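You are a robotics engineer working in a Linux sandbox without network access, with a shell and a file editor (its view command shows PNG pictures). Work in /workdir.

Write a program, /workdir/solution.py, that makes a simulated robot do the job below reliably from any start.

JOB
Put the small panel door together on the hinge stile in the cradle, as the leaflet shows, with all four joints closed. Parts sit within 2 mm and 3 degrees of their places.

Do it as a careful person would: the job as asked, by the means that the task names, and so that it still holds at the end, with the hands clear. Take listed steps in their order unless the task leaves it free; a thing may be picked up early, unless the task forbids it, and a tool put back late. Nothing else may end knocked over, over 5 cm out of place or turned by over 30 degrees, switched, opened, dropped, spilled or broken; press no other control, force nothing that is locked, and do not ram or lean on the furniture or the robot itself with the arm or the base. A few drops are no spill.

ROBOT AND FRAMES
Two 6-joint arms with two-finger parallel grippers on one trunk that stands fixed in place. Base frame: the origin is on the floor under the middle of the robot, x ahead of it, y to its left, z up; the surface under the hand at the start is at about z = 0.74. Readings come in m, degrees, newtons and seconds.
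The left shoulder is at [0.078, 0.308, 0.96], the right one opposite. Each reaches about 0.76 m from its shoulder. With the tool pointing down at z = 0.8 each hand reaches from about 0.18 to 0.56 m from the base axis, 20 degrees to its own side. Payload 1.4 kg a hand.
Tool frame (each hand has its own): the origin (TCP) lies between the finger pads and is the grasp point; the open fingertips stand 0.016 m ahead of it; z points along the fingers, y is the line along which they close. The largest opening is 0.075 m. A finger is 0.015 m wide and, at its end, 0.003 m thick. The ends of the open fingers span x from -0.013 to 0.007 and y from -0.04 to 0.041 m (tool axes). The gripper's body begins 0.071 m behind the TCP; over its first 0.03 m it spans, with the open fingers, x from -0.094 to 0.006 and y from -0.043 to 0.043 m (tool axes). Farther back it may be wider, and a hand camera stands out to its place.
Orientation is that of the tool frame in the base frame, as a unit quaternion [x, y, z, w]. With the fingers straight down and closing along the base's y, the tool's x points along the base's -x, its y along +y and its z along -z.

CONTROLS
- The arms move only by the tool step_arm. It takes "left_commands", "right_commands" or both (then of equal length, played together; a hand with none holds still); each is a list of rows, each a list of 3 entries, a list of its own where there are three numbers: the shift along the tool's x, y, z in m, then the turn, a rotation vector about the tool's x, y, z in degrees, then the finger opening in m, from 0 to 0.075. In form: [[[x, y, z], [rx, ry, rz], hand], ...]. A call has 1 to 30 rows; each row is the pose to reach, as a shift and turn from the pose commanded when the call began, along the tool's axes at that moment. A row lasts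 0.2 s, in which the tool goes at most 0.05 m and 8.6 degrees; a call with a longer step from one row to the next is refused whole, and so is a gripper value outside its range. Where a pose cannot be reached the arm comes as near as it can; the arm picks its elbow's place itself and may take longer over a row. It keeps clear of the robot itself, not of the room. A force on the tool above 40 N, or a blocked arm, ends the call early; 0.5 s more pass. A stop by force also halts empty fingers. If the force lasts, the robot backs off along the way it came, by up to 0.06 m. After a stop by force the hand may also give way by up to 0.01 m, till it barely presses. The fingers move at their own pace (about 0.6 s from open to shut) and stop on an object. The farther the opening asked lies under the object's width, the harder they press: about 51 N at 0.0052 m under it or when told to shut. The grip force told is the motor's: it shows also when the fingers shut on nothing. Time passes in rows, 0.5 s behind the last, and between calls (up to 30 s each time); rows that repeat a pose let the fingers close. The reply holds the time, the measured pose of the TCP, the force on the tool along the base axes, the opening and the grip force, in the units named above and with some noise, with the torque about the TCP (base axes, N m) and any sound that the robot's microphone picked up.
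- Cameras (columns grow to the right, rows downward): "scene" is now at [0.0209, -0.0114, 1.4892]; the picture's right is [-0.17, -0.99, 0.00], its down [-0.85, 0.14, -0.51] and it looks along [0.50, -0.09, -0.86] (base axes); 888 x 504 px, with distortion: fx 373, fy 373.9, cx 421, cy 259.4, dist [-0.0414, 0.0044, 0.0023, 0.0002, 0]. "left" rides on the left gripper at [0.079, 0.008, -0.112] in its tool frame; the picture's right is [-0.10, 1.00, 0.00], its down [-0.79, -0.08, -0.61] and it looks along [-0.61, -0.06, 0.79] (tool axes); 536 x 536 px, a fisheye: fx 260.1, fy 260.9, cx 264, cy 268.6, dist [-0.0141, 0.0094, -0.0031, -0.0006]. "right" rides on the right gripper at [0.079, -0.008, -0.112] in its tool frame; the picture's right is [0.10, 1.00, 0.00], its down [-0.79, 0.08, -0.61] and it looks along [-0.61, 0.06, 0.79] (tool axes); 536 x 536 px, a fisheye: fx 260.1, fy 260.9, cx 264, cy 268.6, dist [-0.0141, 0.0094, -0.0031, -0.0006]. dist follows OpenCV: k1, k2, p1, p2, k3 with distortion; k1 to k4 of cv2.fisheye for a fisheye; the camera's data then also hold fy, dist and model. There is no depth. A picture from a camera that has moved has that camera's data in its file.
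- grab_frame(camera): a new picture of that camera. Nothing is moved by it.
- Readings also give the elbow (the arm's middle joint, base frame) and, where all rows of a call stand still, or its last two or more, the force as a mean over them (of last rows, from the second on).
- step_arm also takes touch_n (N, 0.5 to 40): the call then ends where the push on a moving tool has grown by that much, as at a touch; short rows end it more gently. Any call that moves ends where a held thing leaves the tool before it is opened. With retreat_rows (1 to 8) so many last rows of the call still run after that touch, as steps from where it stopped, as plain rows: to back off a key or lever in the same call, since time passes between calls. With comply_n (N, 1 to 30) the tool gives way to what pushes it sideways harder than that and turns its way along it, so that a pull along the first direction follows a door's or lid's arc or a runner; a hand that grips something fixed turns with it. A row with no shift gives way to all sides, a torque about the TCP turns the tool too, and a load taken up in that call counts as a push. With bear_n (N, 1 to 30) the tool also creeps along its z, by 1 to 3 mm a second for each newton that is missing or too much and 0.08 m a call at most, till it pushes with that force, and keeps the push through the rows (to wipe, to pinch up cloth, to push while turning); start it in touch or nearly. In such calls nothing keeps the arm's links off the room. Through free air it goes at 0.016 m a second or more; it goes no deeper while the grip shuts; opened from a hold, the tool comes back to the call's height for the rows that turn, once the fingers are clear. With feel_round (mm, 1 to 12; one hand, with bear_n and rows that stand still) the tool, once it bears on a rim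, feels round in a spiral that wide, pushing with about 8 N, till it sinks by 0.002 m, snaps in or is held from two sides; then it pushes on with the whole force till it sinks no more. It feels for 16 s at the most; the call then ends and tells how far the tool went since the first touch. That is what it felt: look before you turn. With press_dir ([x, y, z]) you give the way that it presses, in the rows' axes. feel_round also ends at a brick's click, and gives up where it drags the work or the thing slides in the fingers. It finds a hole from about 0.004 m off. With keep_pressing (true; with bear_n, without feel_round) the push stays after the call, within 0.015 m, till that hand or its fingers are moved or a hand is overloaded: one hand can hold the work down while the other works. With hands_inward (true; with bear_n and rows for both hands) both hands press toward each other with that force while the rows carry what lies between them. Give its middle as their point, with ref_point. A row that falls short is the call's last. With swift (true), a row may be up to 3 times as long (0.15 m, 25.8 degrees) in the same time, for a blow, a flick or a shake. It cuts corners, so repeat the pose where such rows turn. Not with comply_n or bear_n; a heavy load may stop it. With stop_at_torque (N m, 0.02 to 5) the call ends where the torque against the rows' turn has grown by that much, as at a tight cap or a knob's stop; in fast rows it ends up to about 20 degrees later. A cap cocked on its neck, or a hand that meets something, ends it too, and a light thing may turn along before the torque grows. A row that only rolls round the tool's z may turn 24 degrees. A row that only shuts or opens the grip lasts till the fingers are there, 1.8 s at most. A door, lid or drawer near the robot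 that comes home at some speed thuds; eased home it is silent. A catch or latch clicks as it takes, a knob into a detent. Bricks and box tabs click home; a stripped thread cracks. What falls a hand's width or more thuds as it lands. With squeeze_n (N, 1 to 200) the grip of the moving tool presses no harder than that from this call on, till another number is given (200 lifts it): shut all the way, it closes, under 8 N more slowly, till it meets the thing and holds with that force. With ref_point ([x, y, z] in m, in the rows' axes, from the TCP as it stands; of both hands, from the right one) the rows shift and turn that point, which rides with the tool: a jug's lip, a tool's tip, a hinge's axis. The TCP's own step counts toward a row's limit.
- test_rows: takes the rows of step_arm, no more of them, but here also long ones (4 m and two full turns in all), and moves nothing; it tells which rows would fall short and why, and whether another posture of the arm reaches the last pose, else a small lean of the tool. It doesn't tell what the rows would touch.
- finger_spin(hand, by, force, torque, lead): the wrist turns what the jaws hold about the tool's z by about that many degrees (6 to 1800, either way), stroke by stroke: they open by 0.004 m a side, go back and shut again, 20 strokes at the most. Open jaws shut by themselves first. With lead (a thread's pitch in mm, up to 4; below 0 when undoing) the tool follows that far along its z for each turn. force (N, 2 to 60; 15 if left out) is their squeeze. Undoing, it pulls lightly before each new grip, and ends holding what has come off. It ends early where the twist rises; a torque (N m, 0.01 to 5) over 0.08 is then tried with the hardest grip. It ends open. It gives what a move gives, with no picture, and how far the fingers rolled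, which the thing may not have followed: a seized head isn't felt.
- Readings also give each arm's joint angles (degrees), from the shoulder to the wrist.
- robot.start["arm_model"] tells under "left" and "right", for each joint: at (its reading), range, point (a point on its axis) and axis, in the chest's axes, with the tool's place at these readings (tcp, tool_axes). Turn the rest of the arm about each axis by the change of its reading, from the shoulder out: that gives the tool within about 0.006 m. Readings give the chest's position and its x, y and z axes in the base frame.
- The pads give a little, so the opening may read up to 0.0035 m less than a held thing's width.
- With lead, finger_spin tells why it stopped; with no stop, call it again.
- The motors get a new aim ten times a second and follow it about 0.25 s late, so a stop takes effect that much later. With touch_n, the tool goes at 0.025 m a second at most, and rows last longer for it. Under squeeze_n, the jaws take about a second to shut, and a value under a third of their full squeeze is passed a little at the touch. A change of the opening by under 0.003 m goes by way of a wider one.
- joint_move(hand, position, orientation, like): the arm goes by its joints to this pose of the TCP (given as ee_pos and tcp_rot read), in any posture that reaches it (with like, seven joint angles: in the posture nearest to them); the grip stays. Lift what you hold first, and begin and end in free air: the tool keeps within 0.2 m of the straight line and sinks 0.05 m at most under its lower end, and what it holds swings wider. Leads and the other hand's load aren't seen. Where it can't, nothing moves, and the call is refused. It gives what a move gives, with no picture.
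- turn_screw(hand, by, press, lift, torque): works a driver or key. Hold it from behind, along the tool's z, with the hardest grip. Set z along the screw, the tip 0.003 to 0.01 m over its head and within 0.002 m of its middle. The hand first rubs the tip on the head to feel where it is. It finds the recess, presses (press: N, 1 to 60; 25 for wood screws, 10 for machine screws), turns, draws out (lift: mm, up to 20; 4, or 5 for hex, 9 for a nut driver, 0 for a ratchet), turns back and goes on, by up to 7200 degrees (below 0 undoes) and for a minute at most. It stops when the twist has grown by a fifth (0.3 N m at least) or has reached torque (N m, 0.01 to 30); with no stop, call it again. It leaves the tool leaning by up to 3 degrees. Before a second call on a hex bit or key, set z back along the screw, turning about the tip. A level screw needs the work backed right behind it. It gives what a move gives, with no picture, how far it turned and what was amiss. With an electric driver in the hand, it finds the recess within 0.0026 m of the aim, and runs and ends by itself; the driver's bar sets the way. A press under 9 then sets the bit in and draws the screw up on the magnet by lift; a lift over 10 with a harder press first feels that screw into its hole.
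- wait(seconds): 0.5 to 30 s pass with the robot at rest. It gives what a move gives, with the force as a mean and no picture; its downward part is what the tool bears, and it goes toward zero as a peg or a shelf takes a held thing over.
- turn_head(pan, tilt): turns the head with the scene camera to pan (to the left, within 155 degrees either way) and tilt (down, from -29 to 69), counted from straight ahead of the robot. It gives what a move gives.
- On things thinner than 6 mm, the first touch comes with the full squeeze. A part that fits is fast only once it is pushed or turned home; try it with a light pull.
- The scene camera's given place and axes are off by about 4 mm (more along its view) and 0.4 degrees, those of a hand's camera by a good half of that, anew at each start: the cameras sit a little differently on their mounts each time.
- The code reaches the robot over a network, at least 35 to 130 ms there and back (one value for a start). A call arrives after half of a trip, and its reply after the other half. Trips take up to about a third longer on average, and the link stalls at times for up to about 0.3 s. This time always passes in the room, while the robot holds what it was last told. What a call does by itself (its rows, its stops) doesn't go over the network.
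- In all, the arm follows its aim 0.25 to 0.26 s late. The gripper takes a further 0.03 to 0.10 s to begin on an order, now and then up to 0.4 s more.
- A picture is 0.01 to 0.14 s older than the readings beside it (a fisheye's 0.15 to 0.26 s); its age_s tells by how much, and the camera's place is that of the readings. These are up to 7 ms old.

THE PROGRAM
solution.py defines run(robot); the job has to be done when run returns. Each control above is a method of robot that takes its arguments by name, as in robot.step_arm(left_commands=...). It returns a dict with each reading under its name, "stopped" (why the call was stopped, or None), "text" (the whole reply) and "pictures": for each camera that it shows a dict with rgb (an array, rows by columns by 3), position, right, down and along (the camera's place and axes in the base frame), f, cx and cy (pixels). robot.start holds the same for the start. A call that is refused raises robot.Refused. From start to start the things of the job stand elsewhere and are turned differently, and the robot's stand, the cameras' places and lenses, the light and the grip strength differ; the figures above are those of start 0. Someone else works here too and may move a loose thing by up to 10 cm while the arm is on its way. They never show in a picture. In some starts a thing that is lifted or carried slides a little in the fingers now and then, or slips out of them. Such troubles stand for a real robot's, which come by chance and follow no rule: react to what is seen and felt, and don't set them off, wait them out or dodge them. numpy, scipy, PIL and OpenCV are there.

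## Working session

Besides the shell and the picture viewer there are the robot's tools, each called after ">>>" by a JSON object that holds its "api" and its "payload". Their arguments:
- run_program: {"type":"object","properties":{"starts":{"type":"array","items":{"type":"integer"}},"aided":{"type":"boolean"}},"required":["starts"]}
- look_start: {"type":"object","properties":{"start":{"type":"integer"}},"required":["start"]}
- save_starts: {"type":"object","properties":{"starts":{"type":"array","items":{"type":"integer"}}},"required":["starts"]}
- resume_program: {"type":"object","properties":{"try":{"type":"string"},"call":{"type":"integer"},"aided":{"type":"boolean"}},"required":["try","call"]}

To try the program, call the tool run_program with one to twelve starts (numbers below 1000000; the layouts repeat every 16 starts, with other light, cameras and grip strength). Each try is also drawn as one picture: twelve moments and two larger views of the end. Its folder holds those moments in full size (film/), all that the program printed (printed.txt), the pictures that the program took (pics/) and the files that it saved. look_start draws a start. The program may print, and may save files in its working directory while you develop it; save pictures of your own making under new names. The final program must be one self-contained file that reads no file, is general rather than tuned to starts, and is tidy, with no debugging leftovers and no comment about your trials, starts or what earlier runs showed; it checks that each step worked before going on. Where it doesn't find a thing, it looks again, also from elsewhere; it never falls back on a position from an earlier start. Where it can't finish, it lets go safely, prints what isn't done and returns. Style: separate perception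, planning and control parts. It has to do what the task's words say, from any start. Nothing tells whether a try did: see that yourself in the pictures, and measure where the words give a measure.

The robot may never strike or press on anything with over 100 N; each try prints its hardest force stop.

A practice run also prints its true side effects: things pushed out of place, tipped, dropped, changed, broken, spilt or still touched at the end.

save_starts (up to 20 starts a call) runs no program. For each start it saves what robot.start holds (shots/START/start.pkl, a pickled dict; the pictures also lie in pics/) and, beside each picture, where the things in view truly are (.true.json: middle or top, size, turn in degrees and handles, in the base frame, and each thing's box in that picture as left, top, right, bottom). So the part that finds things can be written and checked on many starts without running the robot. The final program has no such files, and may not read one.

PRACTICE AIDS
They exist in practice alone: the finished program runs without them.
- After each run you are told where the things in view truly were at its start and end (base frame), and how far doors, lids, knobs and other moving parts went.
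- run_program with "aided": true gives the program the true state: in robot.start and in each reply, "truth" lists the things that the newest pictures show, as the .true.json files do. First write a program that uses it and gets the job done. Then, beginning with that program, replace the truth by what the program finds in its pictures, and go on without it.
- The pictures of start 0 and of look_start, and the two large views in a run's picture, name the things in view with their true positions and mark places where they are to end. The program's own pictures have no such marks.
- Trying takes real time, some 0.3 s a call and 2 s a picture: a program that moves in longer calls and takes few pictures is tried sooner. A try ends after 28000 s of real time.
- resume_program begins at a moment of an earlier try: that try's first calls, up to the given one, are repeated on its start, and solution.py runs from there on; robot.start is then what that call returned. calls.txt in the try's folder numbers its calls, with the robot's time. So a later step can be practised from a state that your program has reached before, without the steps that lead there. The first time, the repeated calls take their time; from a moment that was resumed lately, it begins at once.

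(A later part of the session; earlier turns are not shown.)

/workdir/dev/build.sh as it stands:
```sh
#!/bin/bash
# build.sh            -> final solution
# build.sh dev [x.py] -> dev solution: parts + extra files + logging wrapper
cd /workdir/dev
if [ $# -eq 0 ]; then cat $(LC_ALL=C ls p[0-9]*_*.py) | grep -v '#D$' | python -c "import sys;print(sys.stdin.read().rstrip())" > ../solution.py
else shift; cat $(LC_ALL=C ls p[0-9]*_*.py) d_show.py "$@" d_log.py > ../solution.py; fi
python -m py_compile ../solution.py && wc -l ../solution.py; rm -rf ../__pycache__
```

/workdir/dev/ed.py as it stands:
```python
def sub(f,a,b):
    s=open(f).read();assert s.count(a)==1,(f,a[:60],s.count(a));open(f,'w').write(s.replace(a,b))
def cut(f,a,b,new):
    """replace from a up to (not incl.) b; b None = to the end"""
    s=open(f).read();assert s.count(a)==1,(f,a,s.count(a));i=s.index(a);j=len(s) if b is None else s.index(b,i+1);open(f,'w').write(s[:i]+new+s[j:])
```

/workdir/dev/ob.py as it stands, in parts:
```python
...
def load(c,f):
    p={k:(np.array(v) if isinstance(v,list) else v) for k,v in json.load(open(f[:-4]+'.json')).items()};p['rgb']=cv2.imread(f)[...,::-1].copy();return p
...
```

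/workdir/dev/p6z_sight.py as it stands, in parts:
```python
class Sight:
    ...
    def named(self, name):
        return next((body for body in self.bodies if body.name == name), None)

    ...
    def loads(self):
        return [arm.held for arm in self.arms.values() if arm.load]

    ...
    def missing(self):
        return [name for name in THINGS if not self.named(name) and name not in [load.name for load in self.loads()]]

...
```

```bash
cd /workdir/dev; cat p6z_sight.py
```

```text
class Sight:
    """Keeps the poses of the things on the bench, of the hands and of what they hold up to date."""

    def __init__(self, robot, arms):
        self.robot, self.arms = robot, arms
        self.bodies, self.bench, self.scene, self.tints, self.stocked = [], None, None, {}, False
        self.refuted = []

    def named(self, name):
        return next((body for body in self.bodies if body.name == name), None)

    def besides(self, *excluded):
        return [body for body in self.bodies if body not in excluded]

    def take(self, camera):
        """A new view in which the arms are masked."""
        view = View(self.robot.grab_frame(camera=camera)['pictures'][camera], self.tints.get(camera))
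        self.tints[camera], view.arm = view.tint, self.arms.get(camera)
        if view.arm:
            view.q = joints(camera, view.read @ inv(camera_mount(camera)))
            view.T = view.arm.calibration.camera(view.q)
            view.cover([view.image_of(apply(inv(camera_mount(camera)), wire(piece))) for piece in hand_outline(view.arm.width)], 3)
        return view

    def mask_arms(self, view):
        shell = Rotation.random(40, random_state=0).apply(EX)
        for arm in self.arms.values():
            if arm is not view.arm:
                centres, radii = (np.concatenate(v) for v in zip(arm.links(), (apply(arm.tool, CAMERA_BALLS[:, :3]), CAMERA_BALLS[:, 3])))
                pieces = [apply(arm.tool, wire(piece)) for piece in hand_outline(arm.width)] + list(centres[:, None] + radii[:, None, None] * shell)
                ahead = [(piece - view.T[:3, 3]) @ view.T[:3, 2] > 0.01 for piece in pieces]
                view.cover([view.project(piece[keep]) for piece, keep in zip(pieces, ahead) if keep.sum() > 3], 4)
        return view

    def loads(self):
        return [arm.held for arm in self.arms.values() if arm.load]

    def overview(self):
        """A new view from the head, set in line with what is known."""
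        self.scene = self.mask_arms(self.take('scene'))
        if self.bench is None:
            self.bench = Bench(self.scene)
        Fit([self.scene], self._landmarks()).loosen(self.scene, spread(4, 0.4)).solve()
        return self.scene

    def discover(self, name, views, near=None):
        """Searches the views for a thing. If it is there, that replaces what was known of it."""
        old, filled = self.named(name), name == 'panel rest' and not self.stocked
        known = self.besides(old) + self.loads()
        body = find(name, FULL_REST if filled else THINGS[name], views, known, self.bench, near, self.refuted)
        note('discover', name, body and (np.round(body.dbg, 2).tolist(), body.T[:3, 3] / MM, body.T[2, :3] * 10))  #D
        if body is None:
            return None
        body.shape = LEAFLET_STAND if name == 'leaflet' else THINGS[name]
        if name == 'cradle':
            body.T = frame([*body.T[:2, 3], STANCES[CRADLE][0][2, 3]], UP, body.T[:3, 1] * np.sign(body.T[0, 1]))
        self.bodies = self.besides(old) + [body]
        if filled:
            self.stocked = True
            self.bodies += [Body(part, THINGS[part], body.T @ pose(None, SLOTS[THINGS[part]]), spread([4, 2, 0.5], [1.5, 0.3, 1], body.T))
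                            for part in ('panel', 'stile')]
        return body

    def forget(self, name):
        """Gives up a thing that a closer look has not borne out."""
        body = self.named(name)
        self.refuted.append(body.T[:3, 3])
        self.bodies.remove(body)

    def missing(self):
        return [name for name in THINGS if not self.named(name) and name not in [load.name for load in self.loads()]]

    def take_stock(self, views):
        """Drops what is no longer where it was, and searches the views for all that is missing."""
        shares = {body: agreement(views[0], body, self.bodies + self.loads()) for body in self._landmarks(self.named('cradle'))}
        note('stock', ' '.join(f'{b.name}:{s:.2f}' for b, s in shares.items()))  #D
        doubted = [body for body, share in shares.items() if share < 0.7]
        self.bodies = self.besides(*doubted)
        for name in THINGS:
            if name in self.missing() and (self.stocked or name not in ('panel', 'stile')):
                self.discover(name, views)
        self.bodies += [body for body in doubted if shares[body] > 0.45 and not self.named(body.name)]

    def confirms(self, body, fit, leeway=0):
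        """Whether the pictures of a fit show the body where it is thought to be; leeway points of its outline need not be seen."""
        support, count = fit.support(body)
        share = min(agreement(view, body, fit.all) for view in fit.views)
        note('  confirms', body.name, round(support, 2), count, round(share, 2))  #D
        return share > (0.6 if support > 0.5 else 0.75) and (support * count > (0.1 if body.shape is PANEL else 0.25) * (count - leeway) or count < 12)

    @staticmethod
    def misses(body, fit):
        """Whether much of a body should show in the pictures of a fit and next to nothing of it does."""
        support, count = fit.support(body)
        return support < 0.06 and count > 80

    def _landmarks(self, *excluded):
        return [body for body in self.besides(*excluded) if body.shape is not LEAFLET_STAND]

    @staticmethod
    def _square_up(load):
        """Sets a held part flat between the pads, where it can slide and pivot but hardly lean."""
        normal = load.T[:3, np.abs(load.T[1, :3]).argmax()]
        load.T = turned(load.T, np.cross(normal, EY) * np.sign(normal[1]), 0 * UP)
        load.T[1, 3] = np.clip(load.T[1, 3], -1.2 * MM, 1.2 * MM)
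        flat, swing = np.diag([1, 0, 1, 0, 1, 0]), lever(load.T[:3, 3])
        load.cov = flat @ load.cov @ flat + swing @ spread([0, 0.6, 0], [0.2, 0, 0.2]) @ swing.T

    def _follow_slip(self, arm, body, views, others):
        """Sets a held body where the views show it, in case it has slid or pivoted between the pads."""
        axes, expected = np.kron(np.eye(2), arm.tool[:3, :3]), body.T
        swing, cov = axes @ lever(arm.load.T[:3, 3]), axes @ body.cov @ axes.T
        near = Fit(views, [body], others).loosen(body, cov).solve((3, 1.5))
        trials = [(near.worth() + 5, body.T, cov)]
        edge_on = body.shape is PANEL and all(abs(unit(view.T[:3, 3] - body.T[:3, 3]) @ body.T[:3, 1]) < 0.25 for view in views)
        for slide, pivot in ((9, 2), (5, 15)) * (near.weakest(body) < 0.5 and not edge_on):
            body.T, wide = expected, cov + swing @ spread([slide, 0, slide], [0, pivot, 0]) @ swing.T
            trials.append((align(body, wide, views, [body], others), body.T, wide))
        _, body.T, body.cov = max(trials, key=lambda trial: trial[0])

    def find_load(self, arm, watcher):
        """Finds with the watcher's camera how a part sits in the arm's hand, however far it has slid or pivoted."""
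        load = arm.load
        load.cov = spread(3, 3)
        fit = self.look([arm, watcher])
        before, support = (load.T, load.doubtful), fit.support(fit.bodies[-1])[0]
        found = inv(arm.tool) @ find_held(arm.held, arm.tool, fit.views[1], self.bodies, self.bench)
        if np.dot(apart(found, load.T), [1, 0.1]) > 3 * MM:
            load.T, load.cov = found, spread(3, 3)
            fit = self.look([arm, watcher])
            note('find_load', difference(load.T, before[0]) / ([MM] * 3 + [DEG] * 3), load.doubtful, support, fit.support(fit.bodies[-1]))  #D
            if load.doubtful or fit.support(fit.bodies[-1])[0] < 1.15 * support:
                load.T, load.doubtful = before

    def look(self, arms, unsure=()):
        """Takes a picture with each of the arms' cameras and fits everything in them. Returns the fit."""
        views, priors = [self.take(arm.side) for arm in arms], {}
        for view in views:
            if view.arm.load:
                self._square_up(view.arm.load)
            priors[view] = view.arm.calibration.doubt(view.q), inv(view.arm.calibration.local) @ view.T
            self.mask_arms(view)
            align(view, priors[view][0], [view], self._landmarks(*unsure), [*unsure, *self.loads()], priors[view][1])
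        held = {view: view.arm.load.at(view.T @ inv(view.arm.calibration.mount) @ view.arm.load.T) for view in views if view.arm.load}
        things = self._landmarks() + list(held.values())
        others = [body for body in self.bodies if body not in things] + [arm.held for arm in self.arms.values() if arm.load and arm not in arms]
        before = {body: body.T for body in things}
        for body in unsure:
            align(body, body.cov, views, [body], [b for b in things + others if b is not body])
        for view, body in held.items():
            self._follow_slip(view.arm, body, views, [b for b in things + others if b is not body])
        fit = Fit(views, things, others)
        for view in views:
            fit.loosen(view, *priors[view])
        for body in self._landmarks(self.named('cradle')):
            fit.loosen(body, *(body.anchor if body.anchor and body not in unsure else (body.cov, before[body])))
        for view, body in held.items():
            fit.loosen(body, body.cov, inv(view.arm.calibration.mount) @ view.arm.load.T, view)
        fit.solve((2, 1.2, 0.8))
        for body in self._landmarks(self.named('cradle')):
            if fit.support(body)[0] > 0.3:
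                body.cov = fit.covariance(body) + spread(0.7, 0.3)
            else:
                body.T = before[body]
        for view in views:
            view.arm.calibration.learn(view.q, view.T, fit.covariance(view))
        for view, body in held.items():
            load = view.arm.load
            load.cov, load.doubtful = spread(1.2, 0.8), not self.confirms(body, fit) or fit.weakest(body) < 0.15
            if not load.doubtful:
                load.T = view.arm.calibration.mount @ inv(view.T) @ body.T
        for body, kept in [(body, body) for body in self.bodies] + [(body, view.arm.load) for view, body in held.items()]:
            if body.shape in GROOVE_AXES and fit.support(body)[0] > 0.4:
                kept.groove = np.clip(kept.groove + sum(groove_evidence(view, body, fit.all) for view in views), -6, 6)
        dump_faces(self, fit)  #D
        note('look', [a.side[0] for a in arms], [f'{difference(v.T, priors[v][1]) / ([MM] * 3 + [DEG] * 3)}' for v in views], ' '.join(f'{b.name[:1] + b.name[-1]}:{fit.support(b)[0]:.2f}/{fit.support(b)[1]}' for b in things if fit.support(b)[1]))  #D
        snap(fit)  #D
        return fit
```

```bash
cd /workdir/dev; cat p9_job.py; cat ob3.py; cat ob2.py; cat ob.py
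```

```text
# ======================================================================================================
# The job
# ======================================================================================================

class Job:
    """Decides what to do next from what is seen, until the door is together."""

    HEAD_POSES = [(0, 56), (25, 52), (-25, 52), (0, 66), (0, 42)]
    ROUNDS, SETBACKS = 80, 25
    CLOSED, SURE = 1.3 * MM, 3.0

    def __init__(self, robot):
        self.robot, self.arms = robot, {side: Arm(robot, side) for side in SIDES}
        self.sight = Sight(robot, self.arms)
        self.hands, self.head, self.retries = Hands(self.arms, self.sight), None, 0
        self.failures = Trouble, robot.Refused, ValueError  # A fit or a plan with nothing to go on ends in a ValueError.
        globals()['JOB'] = self  #D

    def survey(self):
        """Finds all things, from the head if it can, else with the hands' cameras."""
        sight, free = self.sight, [arm for arm in self.arms.values() if not arm.load]
        for arm in free:
            self.hands.park(arm)
        for head in self.HEAD_POSES:
            if head != self.head:
                self.robot.turn_head(pan=head[0], tilt=head[1])
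                self.head = head
            sight.take_stock([sight.overview()])
            if not sight.missing():
                return
        if sight.named('cradle') and len(free) == 2:
            for spot in itertools.product((0.62, 0.4), (0, 0.25, -0.25), [TABLE_Z]):
                area = spot + np.array(list(itertools.product((-0.1, 0.1), (-0.1, 0.1), [0])))
                with contextlib.suppress(Trouble):
                    sight.take_stock(self.hands.peek(free, area, lambda eyes: 4 * directions(eyes - spot)[:, 2], (0.25, 0.35), room=0.08).views)
                if not sight.missing():
                    return
        raise Trouble(f'cannot find the {" and the ".join(sight.missing())}')

    def calibrate(self, arm):
        """Looks at the cradle from three sides to learn how the arm differs from its readings."""
        cradle, s = self.sight.named('cradle'), SIDES[arm.side]
        for direction in ([-1, 0.5 * s, 2.5], [-0.3, 1.2 * s, 1], [-1, -0.1 * s, 0.6]):
            self.hands.peek([arm], cradle.corners, lambda eyes: 4 * directions(eyes - cradle.T[:3, 3]) @ unit(direction), (0.2, 0.33))

    def find_anew(self, part):
        """Looks at the spot from two sides and finds the part's pose afresh."""
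        middle, views = part.T[:3, 3], [self.sight.scene]
        for side in (1, -1):
            slant = unit(UP + 0.8 * side * unit(np.cross(UP, part.T[:3, part.shape.bounds[1].argmax()]) + 1e-3 * EX))
            fit = self.hands.peek(self.arms.values(), part.corners, lambda eyes: 4 * directions(eyes - middle) @ slant, (0.17, 0.26), room=0.03)
            views = fit.views + views
        found = self.sight.discover(part.name, views, (middle, 0.12))
        if found is None:
            raise Trouble(f'the {part.name} was lost from sight')
        found.doubtful = False
        return found

    def find_groove(self, part):
        """Looks at a part's narrow faces until it is clear which is grooved. Returns whether it lies as it was thought to."""
        for face in (1, -1) * (part.shape in GROOVE_AXES):
            normal, middle = face * part.groove_frame[:3, 0], apply(part.groove_frame, 0.0235 * face * EX)
            if normal[2] > -0.5 and abs(part.groove) < self.SURE:
                targets = apply(part.groove_frame, [(0.0235 * face, 0, z) for z in np.linspace(-0.05, 0.05, 9)])
                fit = self.hands.peek(self.arms.values(), targets, lambda eyes: 0.9 * (eyes - middle) @ normal / ((eyes - middle) ** 2).sum(1),
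                                      (0.11, 0.2), [part])
                if not self.sight.confirms(part, fit):
                    return False
        return True

    def inspect(self, part):
        """Looks closely at a loose part until its stance and its grooved side are clear."""
        try:
            if part.doubtful or not self.find_groove(part):
                part = self.find_anew(part)
                self.find_groove(part)
        except Trouble:
            self.sight.forget(part.name)
            raise
        part.face_groove()
        if part.shape is not PANEL: note('groove', part.name, round(part.groove, 1), 'true', true_groove(self, part))  #D

    def next_task(self):
        """The parts that may go in next, their seats, and the later parts that are in the door too early, topmost first."""
        cradle, task, above = self.sight.named('cradle').T, ([], [], {}), {}
        for shape in (STILE, PANEL, RAIL):
            loose, seats, entered = [body for body in self.sight.bodies + self.sight.loads() if body.shape is shape], [], {}
            for seat in Seat.in_door(shape, cradle):
                part = next((part for part in loose if part in self.sight.bodies and seat.has_caught(part.T)), None)
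                if part:
                    loose.remove(part)
                    entered[part] = seat
                else:
                    seats.append(seat)
            proud = [part for part, seat in entered.items() if shape is not STILE and not seat.holds(part.T)]
            if proud and not above and not any(load.shape is shape for load in self.sight.loads()):
                task = proud[:1], [entered[proud[0]].rest_of_way(proud[0].T)], {}
            elif seats:
                task = loose, seats, above
            above = {**above, **entered}
        return task

    def calibrations(self):
        for arm in self.arms.values():
            arm.calibration.correct()
        return {side: arm.calibration for side, arm in self.arms.items()}

    def planner(self, part, seats):
        holder = next(((arm.side, Grip(inv(arm.load.T), arm.girth, 0)) for arm in self.arms.values() if arm.load), None)
        return Planner(self.calibrations(), self.sight.bench, self.sight.besides(part), part, seats, holder, self.hands.mishaps)

    def push_home(self, part):
        """Measures how high each end of a part in the door stands over its place, and presses it down where it is proud."""
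        cradle = self.sight.named('cradle').T
        seat, middle = min(Seat.in_door(part.shape, cradle), key=lambda seat: apart(seat.home, part.T)[0]), apply(cradle, 0.06 * UP)
        targets, front = apply(cradle, list(itertools.product((-0.14, 0.14), [-0.01], (-0.02, 0.15)))), unit(0.35 * UP - cradle[:3, 1])
        for force in (8, 12, 16, 20, 0):
            part.cov = spread([8, 4, 12], [4, 7, 3], cradle) if part.doubtful else spread([1.5, 1.5, 3], 1.2)
            fit = self.hands.peek(self.arms.values(), targets, lambda eyes: 5 * directions(eyes - middle) @ front, (0.18, 0.26), [part])
            heights = seat.offsets(part.T)[:, 2]
            note('JOINTS', heights / MM, fit.support(part), tru(self.hands, part))  #D
            part.doubtful = not self.sight.confirms(part, fit)
            if part.doubtful or not seat.has_caught(part.T):
                raise Trouble(f'the {part.name} is not seen in its place in the door')
            if seat.holds(part.T) and (heights.max() < self.CLOSED or part.shape is not STILE):
                return
            if force:
                top = part.shape.bounds[1] * [0.64 * np.sign(heights[1] - heights[0]), 0, 1]
                spot = apply(part.T @ inv(seat.nearest(part.T)) @ seat.home, top)
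                self.hands.press(*pressing(self.calibrations(), self.sight.bench, self.sight.bodies, spot), force)
        raise Trouble(f'the {part.name} still stands proud by {heights.max() / MM:.1f} mm')

    def put_down(self, part, rise=RISE):
        steps = self.planner(part, []).put_down(rise)
        if not steps:
            raise Trouble(f'there is no place to put the {part.name} down')
        self.hands.follow(part, steps)

    def advance(self):
        """Brings one part to its place, or a step nearer to it. Returns whether the door is together."""
        self.survey()
        for arm in reversed(self.arms.values()):
            if len(arm.calibration.postures) < 2 and not self.sight.loads():
                self.calibrate(arm)
        for part in self.sight.bodies + [arm.load for arm in self.arms.values() if arm.load]:
            part.face_groove()
        held = next(iter(self.sight.loads()), None)
        parts, seats, in_the_way = self.next_task()
        if parts and not held and not seats[0].entered:
            for part in parts:
                self.inspect(part)
            parts, seats, in_the_way = self.next_task()
        if not parts and not held:
            self.push_home(self.sight.named('stile'))
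            return True
        if held:
            self.retries += 1
            wanted = self.retries % 3 and not in_the_way and any(part.name == held.name for part in parts)
            steps = wanted and self.planner(held, seats).plan().steps
            note('HOLDING', held.name, bool(steps))  #D
            self.hands.follow(held, steps) if steps else self.put_down(held)
            return False
        self.retries = 0
        for part, seat in in_the_way.items():
            note('TAKING OUT', part.name)  #D
            self.put_down(part, seat.top + 5 * MM)
            return False
        parts = [part for part in parts if not lies_under(part, self.sight.besides(part))] or parts
        plans = [(self.planner(part, seats).plan(), part) for part in parts]
        plans = [(plan, part) for plan, part in plans if plan.steps]
        if not plans:
            parts[0].doubtful = True
            if seats[0].entered:
                self.push_home(parts[0])
                return False
            raise Trouble(f'found no way to bring the {parts[0].name} to its place')
        plan, part = min(plans, key=lambda option: option[0].merit)
        note('PLAN', part.name, say(plan, part, self.sight.named('cradle').T))  #D
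        self.hands.follow(part, plan.steps)
        checkpoint(self, f'done{_calls()}')  #D
        return False

    def recover(self):
        """Gets the hands clear after a step went wrong."""
        for arm in sorted(self.arms.values(), key=lambda arm: bool(arm.load)):
            arm.synchronise()
            with contextlib.suppress(*self.failures):
                self.hands.withdraw(arm)
                if arm.load:
                    self.hands.look_over(arm)

    def attempt(self):
        """Works on until the door is together or too much has gone wrong. Returns whether it is together."""
        setbacks = 0
        for _ in range(self.ROUNDS):
            try:
                if self.advance():
                    return True
            except self.failures as trouble:
                note('TROUBLE', trouble)  #D
                print(f'Setback: {trouble}.')
                self.recover()
                setbacks += 1
                if setbacks > 7: return False  #D
                if setbacks > self.SETBACKS:
                    break
        return False

    def retire(self):
        """Leaves whatever is still in a hand on the bench, and takes the hands away."""
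        for load in self.sight.loads():
            try:
                self.put_down(load)
            except self.failures:
                self.recover()
        for arm in self.arms.values():
            with contextlib.suppress(*self.failures):
                if arm.load:
                    self.hands.set_down_here(arm)
                self.hands.park(arm)

    def left_undone(self):
        if not self.sight.named('cradle'):
            return 'the cradle was not found, so nothing is fitted'
        seats = [seat for shape in HOMES for seat in Seat.in_door(shape, self.sight.named('cradle').T)]
        loose = [name for name in ('rail 1', 'rail 2', 'panel', 'stile')
                 if not (part := self.sight.named(name)) or not any(seat.holds(part.T) for seat in seats)]
        return f'not in place: {", ".join(loose)}' if loose else 'the joints were not seen to be closed'

    def work(self):
        for arm in self.arms.values():
            arm.synchronise()
            with contextlib.suppress(*self.failures):
                arm.play([PARKED])
        done = self.attempt()
        self.retire()
        print('The door is together and its joints are closed.' if done else f'The door is not finished; {self.left_undone()}.')


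def run(robot):
    Job(robot).work()
from ob2 import *
np.set_printoptions(precision=1);dv.note=lambda *a:None
if os.environ.get('OLD'): Sight._square_up=staticmethod(lambda l:None)
tag='052_start6009';r=Rob(tag);job=restore(r,tag,'ob');dv.JOB=job;S=job.sight;C=S.named('cradle').T
for nm in ('stile','panel'): S.bodies.append(Body(nm,THINGS[nm],S.named('panel rest').T@pose(None,SLOTS[THINGS[nm]]),spread(1.5,1)))
S.bodies.append(Body('rail 1',RAIL,C,spread(1,1)));S.bodies.pop()
a,w=feed(job,156,157);a.width=.044;w.width=.075
a.calibration.correct();w.calibration.correct()
seat=min(Seat.in_door(RAIL,C),key=lambda s:apart(s.home,a.tool)[0])
L=inv(a.tool)@raised(seat.home,.028);y=np.sign(L[1,0])*EY;L=turned(L,np.cross(L[:3,0],y),0*UP);L[1,3]=0
a.load=Body('rail 2',RAIL,L,spread(3,3));a.girth=.045
feed(job,156,157);S.find_load(a,w)
for n in (149,153,156,161,165,168,173,177,182,185,189):
    play(job,a,w,seat,[n]);L=a.load.T;k=np.abs(L[1,:3]).argmax();m=L[:3,k]*np.sign(L[1,k]);print('    lean',np.array([m[2]/DEG,-m[0]/DEG,(L[:3,3]-[0,0,.008])@m/MM]),'tilt',rotvec(inv(seat.nearest(a.held.T))@a.held.T)/DEG)
from ob import *
def setup(tag,shape,ref,h):
    r=Rob(tag);job=restore(r,tag,'ob');dv.JOB=job;S=job.sight;C=S.named('cradle').T
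    for nm,sh,H in [('rail 1',RAIL,HOMES[RAIL][0]),('rail 2',RAIL,HOMES[RAIL][1])]+[('panel',PANEL,HOMES[PANEL][0])]*(shape is STILE):
        b=Body(nm,sh,C@H,spread(1,1));b.anchor=(spread([1,1,.6],[1,1,.7],b.T),b.T);S.bodies.append(b)
    if shape is PANEL: S.bodies.append(Body('stile',STILE,S.named('panel rest').T@pose(None,SLOTS[STILE]),spread(1.5,1)))
    a,w=feed(job,ref,ref+1);a.width=.018 if shape is STILE else .005;w.width=.047 if shape is STILE else .034
    a.calibration.correct();w.calibration.correct()
    seat=Seat.in_door(shape,C)
    L=inv(a.tool)@raised(seat.home,h)
    # square it between the pads
    y=np.sign(L[1,1])*EY;L=turned(L,np.cross(L[:3,1],y),0*UP);L[1,3]=0
    a.load=Body('stile' if shape is STILE else 'panel',shape,L,spread(3,3));a.girth=a.width
    return job,a,w,seat
def play(job,a,w,seat,ns,mute=False):
    S=job.sight
    for n in ns:
        eyes=feed(job,n,n+1);pred=seat.offsets(a.held.T);L0=a.load.T;c0=[e.calibration.camera(e.q) for e in eyes]
        dv._calls=lambda:n
        fit=S.look(eyes);o=seat.offsets(a.held.T);h=fit.bodies[-1]
        j=[np.concatenate([(d:=difference(v.T,c))[:3]@seat.axes/MM,d[3:]@seat.axes/DEG]) for v,c in zip(fit.views,c0)]
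        lm=[tuple(np.sum([(s*k,k) for b in fit.bodies[:-1] for s,k in [fit.support(b,v)]],0).astype(int).tolist()) for v in fit.views]
        print(n,'feet',(o/MM).round().astype(int).ravel(),'jump',*[x.round(1) for x in j],'lm',*lm,'held',*[f'{s:.2f}/{k}' for v in fit.views for s,k in [fit.support(h,v)]],'D'*a.load.doubtful)
        if os.environ.get('SNAP'): snap(fit)
if __name__=='__main__':
    np.set_printoptions(precision=1)
    dv.note=lambda *a:None
    tag=sys.argv[1];shape=STILE if sys.argv[2]=='s' else PANEL
    job,a,w,seat=setup(tag,shape,int(sys.argv[3]),.029 if shape is STILE else .145)
    ns=[n for n,(c,f) in job.robot.P.items() if int(sys.argv[4])<=n<=int(sys.argv[5]) and c==a.side and n+1 in job.robot.P]
    feed(job,ns[0],ns[0]+1);job.sight.find_load(a,w)
    play(job,a,w,seat,ns)
from dv import *
import dv
dv.snap=lambda f:None
def pics(tag):
    d=rundir(tag);o={}
    for f in glob.glob(d+'/pics/*.png'):
        n,c=os.path.basename(f)[:-4].split('_')
        if int(n): o[int(n)]=(c,f)
    return dict(sorted(o.items()))
def load(c,f):
    p={k:(np.array(v) if isinstance(v,list) else v) for k,v in json.load(open(f[:-4]+'.json')).items()};p['rgb']=cv2.imread(f)[...,::-1].copy();return p
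def qof(c,f):
    p=json.load(open(f[:-4]+'.json'));T=frame(p['position'],p['along'],p['down']);return joints(c,T@inv(camera_mount(c)))
class Rob:
    Refused=dv._Dummy.Refused
    def __init__(s,tag): s.P=pics(tag);s.next={}
    def grab_frame(s,camera): return {'pictures':{camera:load(*s.P[s.next[camera]])}}
def mk(tag):
    r=Rob(tag);job=Job.__new__(Job);job.robot=r;job.arms={}
    for side in SIDES:
        a=Arm.__new__(Arm);a.robot,a.side,a.calibration,a.load,a.q,a.width=r,side,Calibration(side),None,PARKED,.075;job.arms[side]=a
    job.sight=Sight(r,job.arms);dv.JOB=job;return job
def feed(job,*ns):
    for n in ns:
        c,f=job.robot.P[n];job.robot.next[c]=n
        if c!='scene': job.arms[c].q=qof(c,f)
    return [job.arms.get(job.robot.P[n][0]) for n in ns]
if __name__=='__main__':
    tag,upto=sys.argv[1],int(sys.argv[2]);job=mk(tag);S=job.sight;dv.note=lambda *a:None
    feed(job,7);S.take_stock([S.overview()]);k=0
    for n,(c,f) in job.robot.P.items():
        if c=='scene' or n>upto: continue
        a=job.arms[c];q=qof(c,f)
        if not all(np.abs(q-s).max()>8*DEG for s in a.calibration.postures): continue
        for b in job.arms.values(): b.q=PARKED
        feed(job,n);k+=1
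        if k==7: S.bodies=[b for b in S.bodies if b.shape not in (RAIL,PANEL,STILE)]
        old=copy.deepcopy(a.calibration);a.calibration.correct();fit=S.look([a]);s=fit.support()
        if s[0]<.35 or s[1]<60: a.calibration=old
        print(n,c[0],f'{s[0]:.2f}/{s[1]}',end='; ',flush=True)
    dv._OUT=rundir(tag);job.robot.P=None;checkpoint(job,'ob')
```

```bash
cd /workdir/dev; cat p8z_hands.py
```

```text
# ======================================================================================================
# Control: looking, taking, sliding and fitting
# ======================================================================================================

PARKED = np.array([-55, -12, 115, 72, 90, 0]) * DEG


class Hands:
    """Carries out the steps of a plan with both arms, watching each as it goes."""

    def __init__(self, arms, sight):
        self.arms, self.sight = arms, sight
        self.purpose, self.mishaps = None, []

    def other(self, arm):
        return next(a for a in self.arms.values() if a is not arm)

    def space(self, arm, alone=False):
        other = self.other(arm)
        centres, radii = Space(other.calibration, None, [], other.width, other.load).balls(other.q[None])
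        return Space(arm.calibration, self.sight.bench, self.sight.bodies, arm.width, arm.load, None if alone else (centres[0], radii))

    def travel(self, arm, q):
        arm.calibration.correct()
        arm.play([posture + arm.bias for posture in self.space(arm).path(arm.q, q, arm.margin)])

    def park(self, arm):
        if np.abs(arm.q - PARKED).max() > 5 * DEG:
            self.travel(arm, PARKED)

    def go(self, arm, T):
        """Travels to the true tool pose T and comes to rest there."""
        arm.calibration.correct()
        q = arm.calibration.joints(T)
        if arm.calibration.slack(q) < -1.5:
            raise Trouble(f'the {arm.side} arm cannot reach')
        self.travel(arm, q)
        arm.settle([q])

    def withdraw(self, arm):
        """Draws a hand that is among things straight out."""
        arm.tremble(self.space(arm).way_out(arm.q, 0.02), 4)

    def peek(self, arms, targets, merit, distance, unsure=(), room=0.01):
        """Looks at the target points with whichever of the arms gets the best view of them. Returns the fit."""
        options = []
        for arm in arms:
            arm.calibration.correct()
            options.append((*viewpoint(self.space(arm, True), arm.q, targets, self.sight.bodies, merit, arm.margin + room, distance), arm))
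        _, q, arm = max(options, key=lambda option: option[0])
        if q is None:
            raise Trouble('there is no place to look from')
        self.park(self.other(arm))
        self.travel(arm, q)
        arm.settle([q], tries=1)
        return self.sight.look([arm], unsure)

    def _behold(self, arm, part, unsure=False):
        """Looks at a part that the hand is closing in on, and forgets its place if it is not there."""
        if not self.sight.confirms(part, self.sight.look([arm], [part] * unsure), 40):
            part.doubtful = True
            raise Trouble(f'the {part.name} is not where it was')

    def _grasp(self, arm, part, grip):
        arm.set_grip(grip.opening)
        arm.calibration.correct()
        askew = grip.askew is not None
        stops = [backed(grip.askew if askew else grip.T, distance) for distance in (0.04, 0.018, 0)]
        way = self.space(arm).way_out(arm.calibration.joints(part.T @ stops[0]), 0.02)
        if len(way) > 2:
            stops.insert(0, inv(part.T) @ arm.calibration.tool(way[-1]))
        self.go(arm, part.T @ stops[0])
        part.cov = part.cov + spread([3, 3, 1], [0.5, 0.5, 2])
        self._behold(arm, part, True)
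        for stop in stops[1:]:
            arm.glide(part.T @ stop)
            self._behold(arm, part)
        if apart(arm.tool, part.T @ stops[-1])[0] > 2 * MM:
            arm.glide(part.T @ stops[-1])
        note('before close', difference(arm.tool, part.T @ stops[-1]) / ([MM] * 3 + [DEG] * 3))  #D
        for opening in np.arange(grip.opening, 0.012, -0.005)[1:] if askew else []:
            arm.set_grip(opening)
        arm.set_grip(0)
        note('width', arm.width)  #D
        if not grip.width - 4 * MM < arm.width < (grip.opening - 6 * MM if askew else grip.width + 2 * MM):
            arm.set_grip(grip.opening)
            part.doubtful = True
            raise Trouble(f'the {arm.side} hand did not get hold of the {part.name}')
        self.sight.bodies.remove(part)
        part.anchor = None
        arm.load, arm.girth = part.at(inv(grip.T) if askew else inv(arm.tool) @ part.T), grip.width

    def _let_go(self, arm, opening):
        arm.load = None
        arm.set_grip(opening)
        arm.tremble(arm.line(backed(arm.tool, 0.04)), 0)

    def look_over(self, arm):
        """Lets the other hand see the held part from the side and against the bench, where a slide or a pivot shows."""
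        watcher, held, bench = self.other(arm), arm.held, self.sight.bench
        watcher.calibration.correct()

        def merit(eyes):
            rays = held.corners - eyes[:, None]
            behind = eyes[:, None] + rays * ((TABLE_Z - eyes[:, 2:]) / np.minimum(rays[..., 2], -1e-3))[..., None]
            frontal = np.abs(directions(eyes - held.T[:3, 3]) @ arm.tool[:3, 1])
            return 5 * np.minimum(frontal, 0.7) + 2 * (bench.inside(behind) > 0).mean(1)

        links = [Body('link', LINK, pose(None, centre)) for centre in arm.links()[0][2:]]
        hiders = self.sight.bodies + links + [Body('hand', HAND_BLOCKS, arm.tool)]
        q = viewpoint(self.space(watcher), watcher.q, held.corners, hiders, merit, 0.05, (0.2, 0.33))[1]
        if q is not None:
            self.travel(watcher, q)
            watcher.settle([q], tries=1)
            self.sight.find_load(arm, watcher)

    def check_load(self, arm, eyes=None):
        """Measures how a part sits in the hand, searching more widely if it is not seen where it was."""
        for doubt in (spread(3, 3), spread(8, 8)):
            arm.load.cov = doubt
            self.sight.look(eyes or [arm])
            if not arm.load.doubtful:
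                return
        raise Trouble(f'the {arm.load.name} is not as it should be in the hand')

    def set_down_here(self, arm):
        """Lowers the held part straight onto whatever is under it and lets go."""
        drops = np.array([raised(arm.tool, -drop) for drop in np.arange(0, 0.3, 3 * MM)])
        q, room, gap = self.space(arm).rate(drops)
        way = q[:max(1, np.cumprod((room > 0) & (gap > min(gap[0], 0) - MM)).sum())]
        arm.tremble(way, 2)
        self._let_go(arm, arm.girth + 0.02)

    def follow(self, part, steps):
        """Does the steps; the side and tool pose at which one goes wrong are kept, so that the next plan tries another."""
        try:
            for action, *details in steps:
                getattr(self, action)(part, *details)
        except Trouble:
            self.mishaps.append(self.purpose)
            raise

    def take(self, part, side, grip, rise):
        arm, self.purpose = self.arms[side], (side, part.T @ grip.T)
        self.park(self.other(arm))
        self._grasp(arm, part, grip)
        T0 = arm.load.T  #D
        arm.tremble(arm.line(raised(arm.tool, rise), 4 * MM), 6)
        self.check_load(arm)
        note('in hand', difference(arm.load.T, T0) / ([MM] * 3 + [DEG] * 3), tru(self, arm.held))  #D

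    def hand_over(self, part, side, T, grip):
        giver, taker = self.arms[side], self.other(self.arms[side])
        self.go(giver, T @ inv(giver.load.T))
        self.look_over(giver)
        if giver.load.doubtful:
            self.check_load(giver)
        part.T, part.cov, load, giver.load = giver.held.T, spread(4, 1.5), giver.load, None
        self.sight.bodies.append(part)
        try:
            self._grasp(taker, part, grip)
        except Trouble:
            self.sight.bodies.remove(part)
            giver.load = load
            raise
        self._let_go(giver, giver.girth + 0.028)
        self.check_load(taker)
        self.park(giver)

    def _hover(self, arm, part, T, width):
        """Brings a hand to T, near a lying part, and has it look at the part."""
        self.park(self.other(arm))
        arm.set_grip(width)
        self.go(arm, T)
        part.cov = part.cov + spread([3, 3, 1], [0.5, 0.5, 2])
        self._behold(arm, part, True)

    @staticmethod
    def _sweep(arm, way, force):
        """Takes a hand through the tool poses in way, bearing down with the force."""
        shares = np.linspace(0, 1, 2 + int(np.dot(apart(*way[:2]), [1 / (6 * MM), 1 / (3 * DEG)])))[1:]
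        trail = arm.calibration.joints(np.array([blend(a, b, s) for a, b in zip(way, way[1:]) for s in shares]))
        if not (arm.calibration.slack(trail) > -4).all():
            raise Trouble(f'the {arm.side} arm cannot reach')
        arm.tremble([q + arm.effort(-force * UP, apply(arm.calibration.tool(q), 0.016 * UP), q) for q in trail], 3)

    def _check_slide(self, arm, part, move):
        """Looks whether the part has made a fair share of the move: a shift along x and y, and a turn."""
        before, scale = part.T, np.array([1, 1, 0.1])
        part.T, part.cov = spun(before[None], 0.85 * move[2:], move * [0.9, 0.9, 0])[0], spread([10, 10, 0.5], [0.5, 0.5, 10])
        self._behold(arm, part, True)
        note('slid', difference(part.T, before)[[0, 1, 5]] / [MM, MM, DEG])  #D
        if (scale * difference(part.T, before)[[0, 1, 5]]) @ unit(scale * move) < 0.2 * np.linalg.norm(scale * move):
            raise Trouble(f'the {part.name} does not slide')

    def drag(self, part, side, way, width, move, force=5):
        """Slides a lying part along the way with the fingertips, which bear down with the force."""
        arm, planned, self.purpose = self.arms[side], part.T, (side, way[0])
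        self._hover(arm, part, raised(way[0], 0.02), width)
        way = pose(None, (part.T - planned)[:3, 3] * [1, 1, 0]) @ way
        arm.glide(raised(way[0], 3 * MM))
        arm.tremble(arm.line(way[0]), 4, arm.effort(-force * UP, apply(way[0], 0.016 * UP)))
        self._sweep(arm, way, force)
        arm.tremble(arm.line(raised(arm.tool, 0.02)), 6)
        self._check_slide(arm, part, move)

    def push(self, part, side, way, width, move):
        """Turns a lying part with the fingertips against its side."""
        self.drag(part, side, way, width, move, force=0)

    def tug(self, part, side, way, width, move):
        """Works the lower finger under a rail's tenon, pinches that and draws the rail along the way."""
        arm, grip, self.purpose = self.arms[side], inv(part.T) @ way[0], (side, way[0])
        heading = unit(way[0][:3, 2] * [1, 1, 0])
        self._hover(arm, part, shifted(way[0], 0.02 * UP - 0.028 * heading), width)
        arm.glide(shifted(part.T @ grip, 3 * MM * UP - 0.018 * heading))
        self._behold(arm, part)
        way = pose(None, (part.T @ grip - way[0])[:3, 3]) @ way
        for short in np.arange(15, -1, -3) * MM:  # In short hops, as a fingertip jams when it is pushed along the bench.
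            T = shifted(way[0], -short * heading)
            arm.tremble(arm.line(T)[-1:], 8, arm.effort(-1.5 * UP, apply(T, 0.016 * UP)))
            note('tug in', difference(arm.tool, T) / ([MM] * 3 + [DEG] * 3), arm.force, arm.width)  #D
            if difference(T, arm.tool)[:3] @ heading > 5 * MM:
                raise Trouble(f'the {side} arm is held back')
        try:
            arm.set_grip(0, squeeze_n=6)  # A firm pinch would roll the rail out of the fingers.
            note('tug width', arm.width)  #D
            if arm.width < 3 * MM:
                raise Trouble(f'the {side} hand did not get hold of the {part.name}')
            self._sweep(arm, way, 0)
            note('tug end', arm.width, difference(arm.tool, way[-1]) / ([MM] * 3 + [DEG] * 3))  #D
        finally:
            arm.set_grip(width, squeeze_n=200)
        arm.tremble(arm.line(backed(arm.tool, 0.04)), 6)
        self._check_slide(arm, part, move)

    def _watcher(self, arm, seat):
        """Puts the other hand's camera where it sees the part's feet across the holding hand's line of sight."""
        watcher = self.other(arm)
        watcher.calibration.correct()
        feet = seat.feet + max(seat.top - 0.012, 0) * UP
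        spot = feet.mean(0)
        targets = (feet[:, None] + np.array(list(itertools.product((-1, 1), repeat=3))) * 0.02).reshape(-1, 3)
        own = unit((arm.calibration.camera(arm.q)[:3, 3] - spot) * [1, 1, 0])
        way = arm.calibration.joints(np.array([raised(arm.tool, -drop) for drop in np.linspace(0, seat.top + 0.01, 4)] + [backed(arm.tool, 0.04)]))
        centres, radii = self.space(arm).balls(way[np.isfinite(way).all(1)])
        space = self.space(watcher)
        space.other = np.vstack(centres), np.tile(radii, len(centres))

        def merit(eyes):
            sight = directions(eyes - spot)
            steep = np.maximum(sight[:, 2] - 0.2, 0) * (arm.load.shape is PANEL)  # From above, the pale panel merges with the leaflet.
            return 4 * np.minimum(np.abs(np.cross(sight, own)[:, 2]), 0.75) - 12 * np.linalg.norm(eyes - spot, axis=1) - 4 * steep

        hiders = self.sight.bodies + [Body('hand', HAND_BLOCKS, raised(arm.tool, -0.012))]
        q = viewpoint(space, watcher.q, targets, hiders, merit, 0.025, (0.12, 0.25))[1]
        if q is None:
            return []
        self.travel(watcher, q)
        watcher.settle([q], tries=1)
        note('watcher', (watcher.calibration.camera(q)[:3, 3] - spot) @ seat.axes / MM, 'own', own @ seat.axes)  #D
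        return [watcher]

    def _letting_go_height(self, arm, seat, goal, planned):
        """How far short of the goal the part has to be let go, as it now sits in the fingers, for the hand to stay off things."""
        heights = np.arange(planned, seat.guided, 3 * MM)
        tools = np.array([raised(goal, height) for height in heights]) @ inv(arm.load.T)
        gap = Space(arm.calibration, self.sight.bench, self.sight.bodies, arm.width).clearance(arm.calibration.joints(tools))
        gap = np.minimum(np.nan_to_num(gap, nan=-1), 2 * MM)
        note('  letting go', planned / MM, gap / MM)  #D
        if gap.max() < -2 * MM:
            raise Trouble(f'the {arm.side} hand is in the way of the {arm.load.name}')
        return heights[np.argmax(gap > gap.max() - MM)]

    def fit(self, part, side, seat, goal, short, opening):
        """Lowers the held part into a seat, station by station, lets go short of it by so much and backs away."""
        arm, sight = self.arms[side], self.sight
        self.purpose = side, goal @ inv(arm.load.T)
        hand = (goal @ inv(arm.load.T) @ pose(None, -0.1 * UP))[:3, 3]
        far_first = 1 if seat.entered or np.argmax(np.linalg.norm(seat.feet - hand, axis=1)) == 0 else -1

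        def station_at(heights):
            return np.outer(np.maximum(heights[::far_first], short), UP)

        def tool_at(offsets):
            return seat.pose(goal, offsets) @ inv(arm.load.T)

        def measure():
            fit = sight.look(eyes)
            for body in sight.bodies:
                if body.anchor and sight.misses(body, fit):
                    body.doubtful = True
                    raise Trouble(f'the {body.name} is no longer in its place')
            if arm.load.doubtful:
                self.check_load(arm, eyes)
            offsets = seat.offsets(arm.held.T)
            note('    feet', (offsets / MM).ravel(), 'tilt', rotvec(inv(goal) @ arm.held.T) / DEG, 'F', arm.force, tru(self, arm.held))  #D
            return offsets

        def line_up(offsets):
            for _ in range(4):
                arm.glide(tool_at(offsets))
                if np.abs(measure() - offsets)[:, :2].max() < 0.9 * MM:
                    break

        def feel_for_way(station, now, attempt):
            """Rubs the feet that are stuck to and fro under a light push, across the seat or along it."""
            stuck, across = now - station[:, 2] > 3 * MM, attempt % 2 == 0
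            resting, push = np.outer(np.maximum(station[:, 2], now - 1.5 * MM), UP), 1.5 + 0.3 * attempt
            sideways, spot = (EY if across else EX) * seat.snug, (seat.feet + np.outer(now, UP))[stuck].mean(0)
            swing, sway = np.outer(stuck | (not across), sideways) * (2.5 + 0.4 * attempt) * MM, np.sin(np.linspace(0, 4 * np.pi, 21))
            way = arm.calibration.joints(np.array([tool_at(resting + s * swing) for s in sway]))
            way += np.outer(sway, arm.effort(min(0.12 * attempt, 0.45) * push * seat.axes @ sideways, spot))
            arm.tremble(way, 2, arm.effort(-push * UP, spot))
            note('  jiggled', attempt, (seat.offsets(arm.held.T) / MM).ravel())  #D

        def lower(station):
            """Returns whether the part got down to the station without straying from the seat."""
            note('  station', station[:, 2] / MM)  #D
            for attempt in range(7):
                arm.tremble(arm.line(tool_at(station - 2 * MM * UP * (not seat.snug)), 2.5 * MM), 6)
                offsets = measure()
                now, astray = offsets[:, 2], np.abs(offsets[:, :2]).max() * seat.snug
                if (now - station[:, 2]).max() < (3 if len(eyes) == 2 and attempt < 5 else 5.5 if attempt or not seat.snug else 3) * MM:
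                    return astray < 9 * MM
                if astray > (9 if attempt < 2 else 4.5) * MM or attempt == 6:
                    return False
                if attempt % 3 == 2 and seat.snug:
                    arm.tremble(arm.line(tool_at(np.outer(now + 4 * MM, UP))), 8)
                    measure()
                feel_for_way(station, now, attempt)

        hover = station_at(seat.heights[0])
        if not seat.entered:
            rises = (0.002, 0.007, 0.012, 0.018, 0.025, 0.035)
            approach = max(rises, key=lambda rise: min(arm.calibration.room(raised(tool_at(hover), rise)), 2) + rise)
            self.go(arm, raised(tool_at(hover), approach))
        eyes = [arm] + (self._watcher(arm, seat) if seat.snug else [])
        arm.load.cov = spread(3, 3)
        measure()
        if seat.snug and arm.load.groove < -1:
            raise Trouble(f'the groove of the {part.name} faces the wrong way')
        for _ in range(3):
            if seat.snug and not seat.entered:
                line_up(hover)
                short = self._letting_go_height(arm, seat, goal, short)
            checkpoint(self, 'hover_' + part.name[0] + part.name[-1])  #D
            stations = [station_at(heights) for heights in seat.heights]
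            if all(lower(station) for station, above in zip(stations[1:], stations) if (station != above).any()):
                break
            if not seat.entered and seat.holds(arm.held.T, seat.guided):
                short = seat.offsets(arm.held.T)[:, 2].max()
                note('  LET GO EARLY')  #D
                break
            note('  AGAIN')  #D
            arm.tremble(arm.line(raised(arm.tool, (hover - seat.offsets(arm.held.T))[:, 2].max()), 3 * MM), 4)
            measure()
        else:
            arm.load.groove = min(arm.load.groove, 0.5)
            raise Trouble(f'the {part.name} does not go in')
        part.groove = arm.load.groove
        part.T, part.cov = goal, spread([0.6, 0.6, 0.6 + 0.2 * short / MM], 0.4) if seat.snug else spread([2, 2, 0.3], [0.3, 0.3, 2])
        sight.bodies.append(part)
        self._let_go(arm, opening)
        arm.settle([arm.aim - arm.bias], tries=1)
        seen = sight.confirms(part, sight.look(eyes, [part]))
        note('placed', (seat.offsets(part.T) / MM).ravel(), tru(self, part))  #D
        if not seen:
            part.doubtful = True
            raise Trouble(f'the {part.name} is not where it was put')
        part.anchor = (spread([1, 1, 0.6], [1, 1, 0.7], goal), goal) if seat.snug and seat.holds(part.T) else None

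    def press(self, side, T, force):
        """Pushes straight down with the shut fingertips, which touch at the tool pose T."""
        arm = self.arms[side]
        self.park(self.other(arm))
        arm.set_grip(0)
        self.go(arm, raised(T, 0.025))
        self.sight.look([arm])
        arm.glide(raised(T, 4 * MM))
        way, tips = arm.line(T), apply(T, 0.016 * UP)
        for share in (0.3, 0.65, 1, 0.5, 0):
            arm.tremble(way, 3, arm.effort(-share * force * UP, tips))
            note('  press', share, difference(arm.tool, T)[:3] / MM, arm.force)  #D
            way = way[-1:]
        arm.tremble(arm.line(raised(T, 0.025)), 0)
```

```bash
cd /workdir/dev; python - <<'E'
from ed import *
sub('p6z_sight.py','''        """Sets a held part flat between the pads, where it can slide and pivot but hardly lean."""
        normal = load.T[:3, np.abs(load.T[1, :3]).argmax()]
''','''        """Sets a part that is held by its broad faces flat between the pads, where it can slide and pivot but hardly lean."""
        normal = load.T[:3, 1]
        if abs(normal[1]) < 0.7:
            return
''')
sub('p6z_sight.py','''        """Drops what is no longer where it was, and searches the views for all that is missing."""''','''        """Drops what is no longer where it was, unless an arm with a load may be hiding it, and searches the views for all that is missing."""''')
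sub('p6z_sight.py','''if shares[body] > 0.45 and not self.named(body.name)]''','''if (shares[body] > 0.45 or self.loads()) and not self.named(body.name)]''')
E
./build.sh dev; (time python ob3.py) 2>&1 | tail -30
```

```text
2853 ../solution.py
149 feet [-3 36 61 -3 36 61] jump [-0.2 -0.7  0.   0.1  0.3  0.4] [-0.1 -0.9 -0.3  0.2  0.  -0. ] lm (33, 57) (318, 490) held 0.67/140 0.60/95 
    lean [-3.1 -0.3 -0.1] tilt [-14.2  -1.1   3.3]
153 feet [ 0 -1 24  0 -1 24] jump [-0.2  0.2 -0.2 -0.1 -0.2 -0.3] [ 0.1  0.8  0.5 -0.1 -0.   0. ] lm (225, 338) (278, 442) held 0.59/139 0.61/103 
    lean [-3.3 -0.3 -0.2] tilt [ 0.6 -0.3  1.8]
156 feet [ 1  1 20  1  1 20] jump [-0.3  0.6  0.1 -0.  -0.1 -0.1] [-0.1  0.3 -0.  -0.1 -0.  -0. ] lm (217, 344) (260, 414) held 0.58/129 0.60/97 
    lean [-3.4 -0.3 -0.2] tilt [-0.   0.2  2.8]
161 feet [ 1  1 20  1  1 20] jump [-0.5  0.6  0.3  0.  -0.   0.1] [ 0. -0. -0.  0.  0. -0.] lm (217, 344) (259, 411) held 0.58/129 0.64/90 
    lean [-3.3 -0.3 -0.2] tilt [-0.3 -0.   3. ]
165 feet [ 2  1 21  2  1 21] jump [ 0.2 -0.3 -0.1 -0.   0.  -0. ] [-0.1  0.   0.  -0.   0.   0. ] lm (217, 341) (270, 424) held 0.58/130 0.61/101 
    lean [-3.2 -0.3 -0.1] tilt [-0.2  0.3  3. ]
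168 feet [ 0 -1 24  0 -1 24] jump [ 0.5 -1.  -0.1 -0.   0.   0. ] [ 0.1 -0.3  0.2  0.1 -0.  -0. ] lm (218, 333) (277, 438) held 0.58/139 0.60/102 
    lean [-3.2 -0.3 -0.2] tilt [ 0.1 -0.4  2.9]
173 feet [ 0  1 20  0  1 20] jump [-0.3  0.6  0.1  0.   0.  -0.2] [-0.1  0.3  0.  -0.1 -0.   0. ] lm (220, 346) (263, 414) held 0.59/127 0.61/91 
    lean [-3.3 -0.3 -0.2] tilt [-0.  -0.1  2.8]
177 feet [ 1  1 20  1  1 20] jump [-0.2  0.5 -0.4 -0.  -0.   0.1] [-0.1  0.1 -0.1 -0.  -0.  -0. ] lm (221, 345) (262, 415) held 0.59/127 0.62/91 
    lean [-3.3 -0.3 -0.2] tilt [-0.1 -0.   2.9]
182 feet [ 2  1 20  2  1 20] jump [-0.  -0.2  0.4 -0.  -0.  -0.1] [ 0.  -0.1  0.1  0.   0.   0. ] lm (217, 340) (263, 416) held 0.59/129 0.63/92 
    lean [-3.2 -0.4 -0.1] tilt [-0.5  0.3  2.9]
185 feet [ 2  2 20  2  2 20] jump [ 0.6  0.  -1.1  0.2 -0.2 -0.1] [-0.2  0.8 -0.2 -0.1 -0.1  0.1] lm (200, 346) (248, 415) held 0.58/127 0.62/91 
    lean [-3.4 -0.4 -0.1] tilt [-0.7  0.1  3.3]
189 feet [ 2  2 20  2  2 20] jump [ 0.3 -0.3 -0.1  0.1  0.  -0.1] [ 0.   0.2 -0.1  0.  -0.   0.1] lm (204, 346) (248, 414) held 0.58/129 0.61/93 
    lean [-3.5 -0.4 -0.2] tilt [-0.7  0.2  3.3]

real	0m7.419s
user	0m8.679s
sys	0m0.299s
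```

```bash
cd /workdir; ls; d=$(ls -d */052_start6004* 2>/dev/null | head -1); echo $d; sed -n 35,60p $d/calls.txt | cut -c1-260; cat $d/printed.txt | head -20
```

```text
dev
pics
runs
shots
solution.py
start0
runs/052_start6004
35 95.5 s step_arm
36 95.6 s grab_frame
37 101.4 s step_arm
38 104.3 s step_arm
39 104.4 s grab_frame
40 111.2 s step_arm
41 114.6 s step_arm
42 117.6 s step_arm
43 120.5 s step_arm
44 120.6 s grab_frame
45 124.2 s step_arm
46 127.2 s step_arm
47 129.3 s step_arm
48 130.4 s step_arm
49 131.1 s joint_move
50 134.1 s step_arm
51 134.9 s joint_move
52 136.7 s step_arm
53 142.7 s step_arm
54 142.7 s grab_frame
55 148.1 s step_arm
56 151.0 s step_arm
57 151.1 s grab_frame
58 154.3 s step_arm
59 157.3 s step_arm
60 157.3 s grab_frame
Setback: the left arm was stopped: stopped in row 3 (left hand): the force on the tool passed its limit at 40 N (the readings are from after the stop); the commanded pose is now the measured one.
Setback: the left arm cannot reach.
Setback: the rail 1 does not slide.
Setback: the panel is not where it was put.
The door is together and its joints are closed.
```

```bash
cd /workdir/dev; cat pp.py; python pp.py 052_start6004 100 145; ls ../runs/052_start6004 ../runs/052_start6004/film | head -40
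```

```text
# pp.py tag t0 t1 -> list pics ; pp.py tag -s n n n -> montage
import sys,glob,cv2,numpy as np,os,json
d=sorted(glob.glob('/workdir/runs/*'+sys.argv[1]))[-1]
T={int(l.split()[0]):float(l.split()[1]) for l in open(d+'/calls.txt') if l[0].isdigit()}
fs=sorted(glob.glob(d+'/pics/*.png'),key=lambda f:int(os.path.basename(f).split('_')[0]))
if sys.argv[2]!='-s':
    o=[]
    for f in fs:
        n,c=os.path.basename(f)[:-4].split('_');n=int(n)
        t=T.get(n,0)
        if float(sys.argv[2])<=t<=float(sys.argv[3]): o.append(f'{n}{c[0]}:{t:.0f}')
    print(' '.join(o))
else:
    a=[]
    for n in sys.argv[3:]:
        for f in fs:
            if int(os.path.basename(f).split('_')[0])==int(n):
                im=cv2.imread(f)
                x0,y0,x1,y1=[int(v) for v in os.environ.get('C','68,0,468,330').split(',')]
                im=im[y0:y1,x0:x1].copy();cv2.putText(im,f'{n} {T[int(n)]:.0f}s',(2,12),0,.45,(0,0,255),1);a.append(im)
    k=int(os.environ.get('K',3));a+=[a[0]*0]*(-len(a)%k)
    im=np.vstack([np.hstack(a[i:i+k]) for i in range(0,len(a),k)]);s=1400/im.shape[1]
    cv2.imwrite('/tmp/a.jpg',cv2.resize(im,None,fx=s,fy=s,interpolation=cv2.INTER_CUBIC))
41r:115 48l:130 52l:137
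../runs/052_start6004:
calls.txt
film
film.png
pics
printed.txt
solution.py

../runs/052_start6004/film:
00_0s.png
01_53s.png
02_101s.png
03_165s.png
04_236s.png
05_356s.png
06_467s.png
07_673s.png
08_774s.png
09_952s.png
10_1075s.png
11_1232s.png
```

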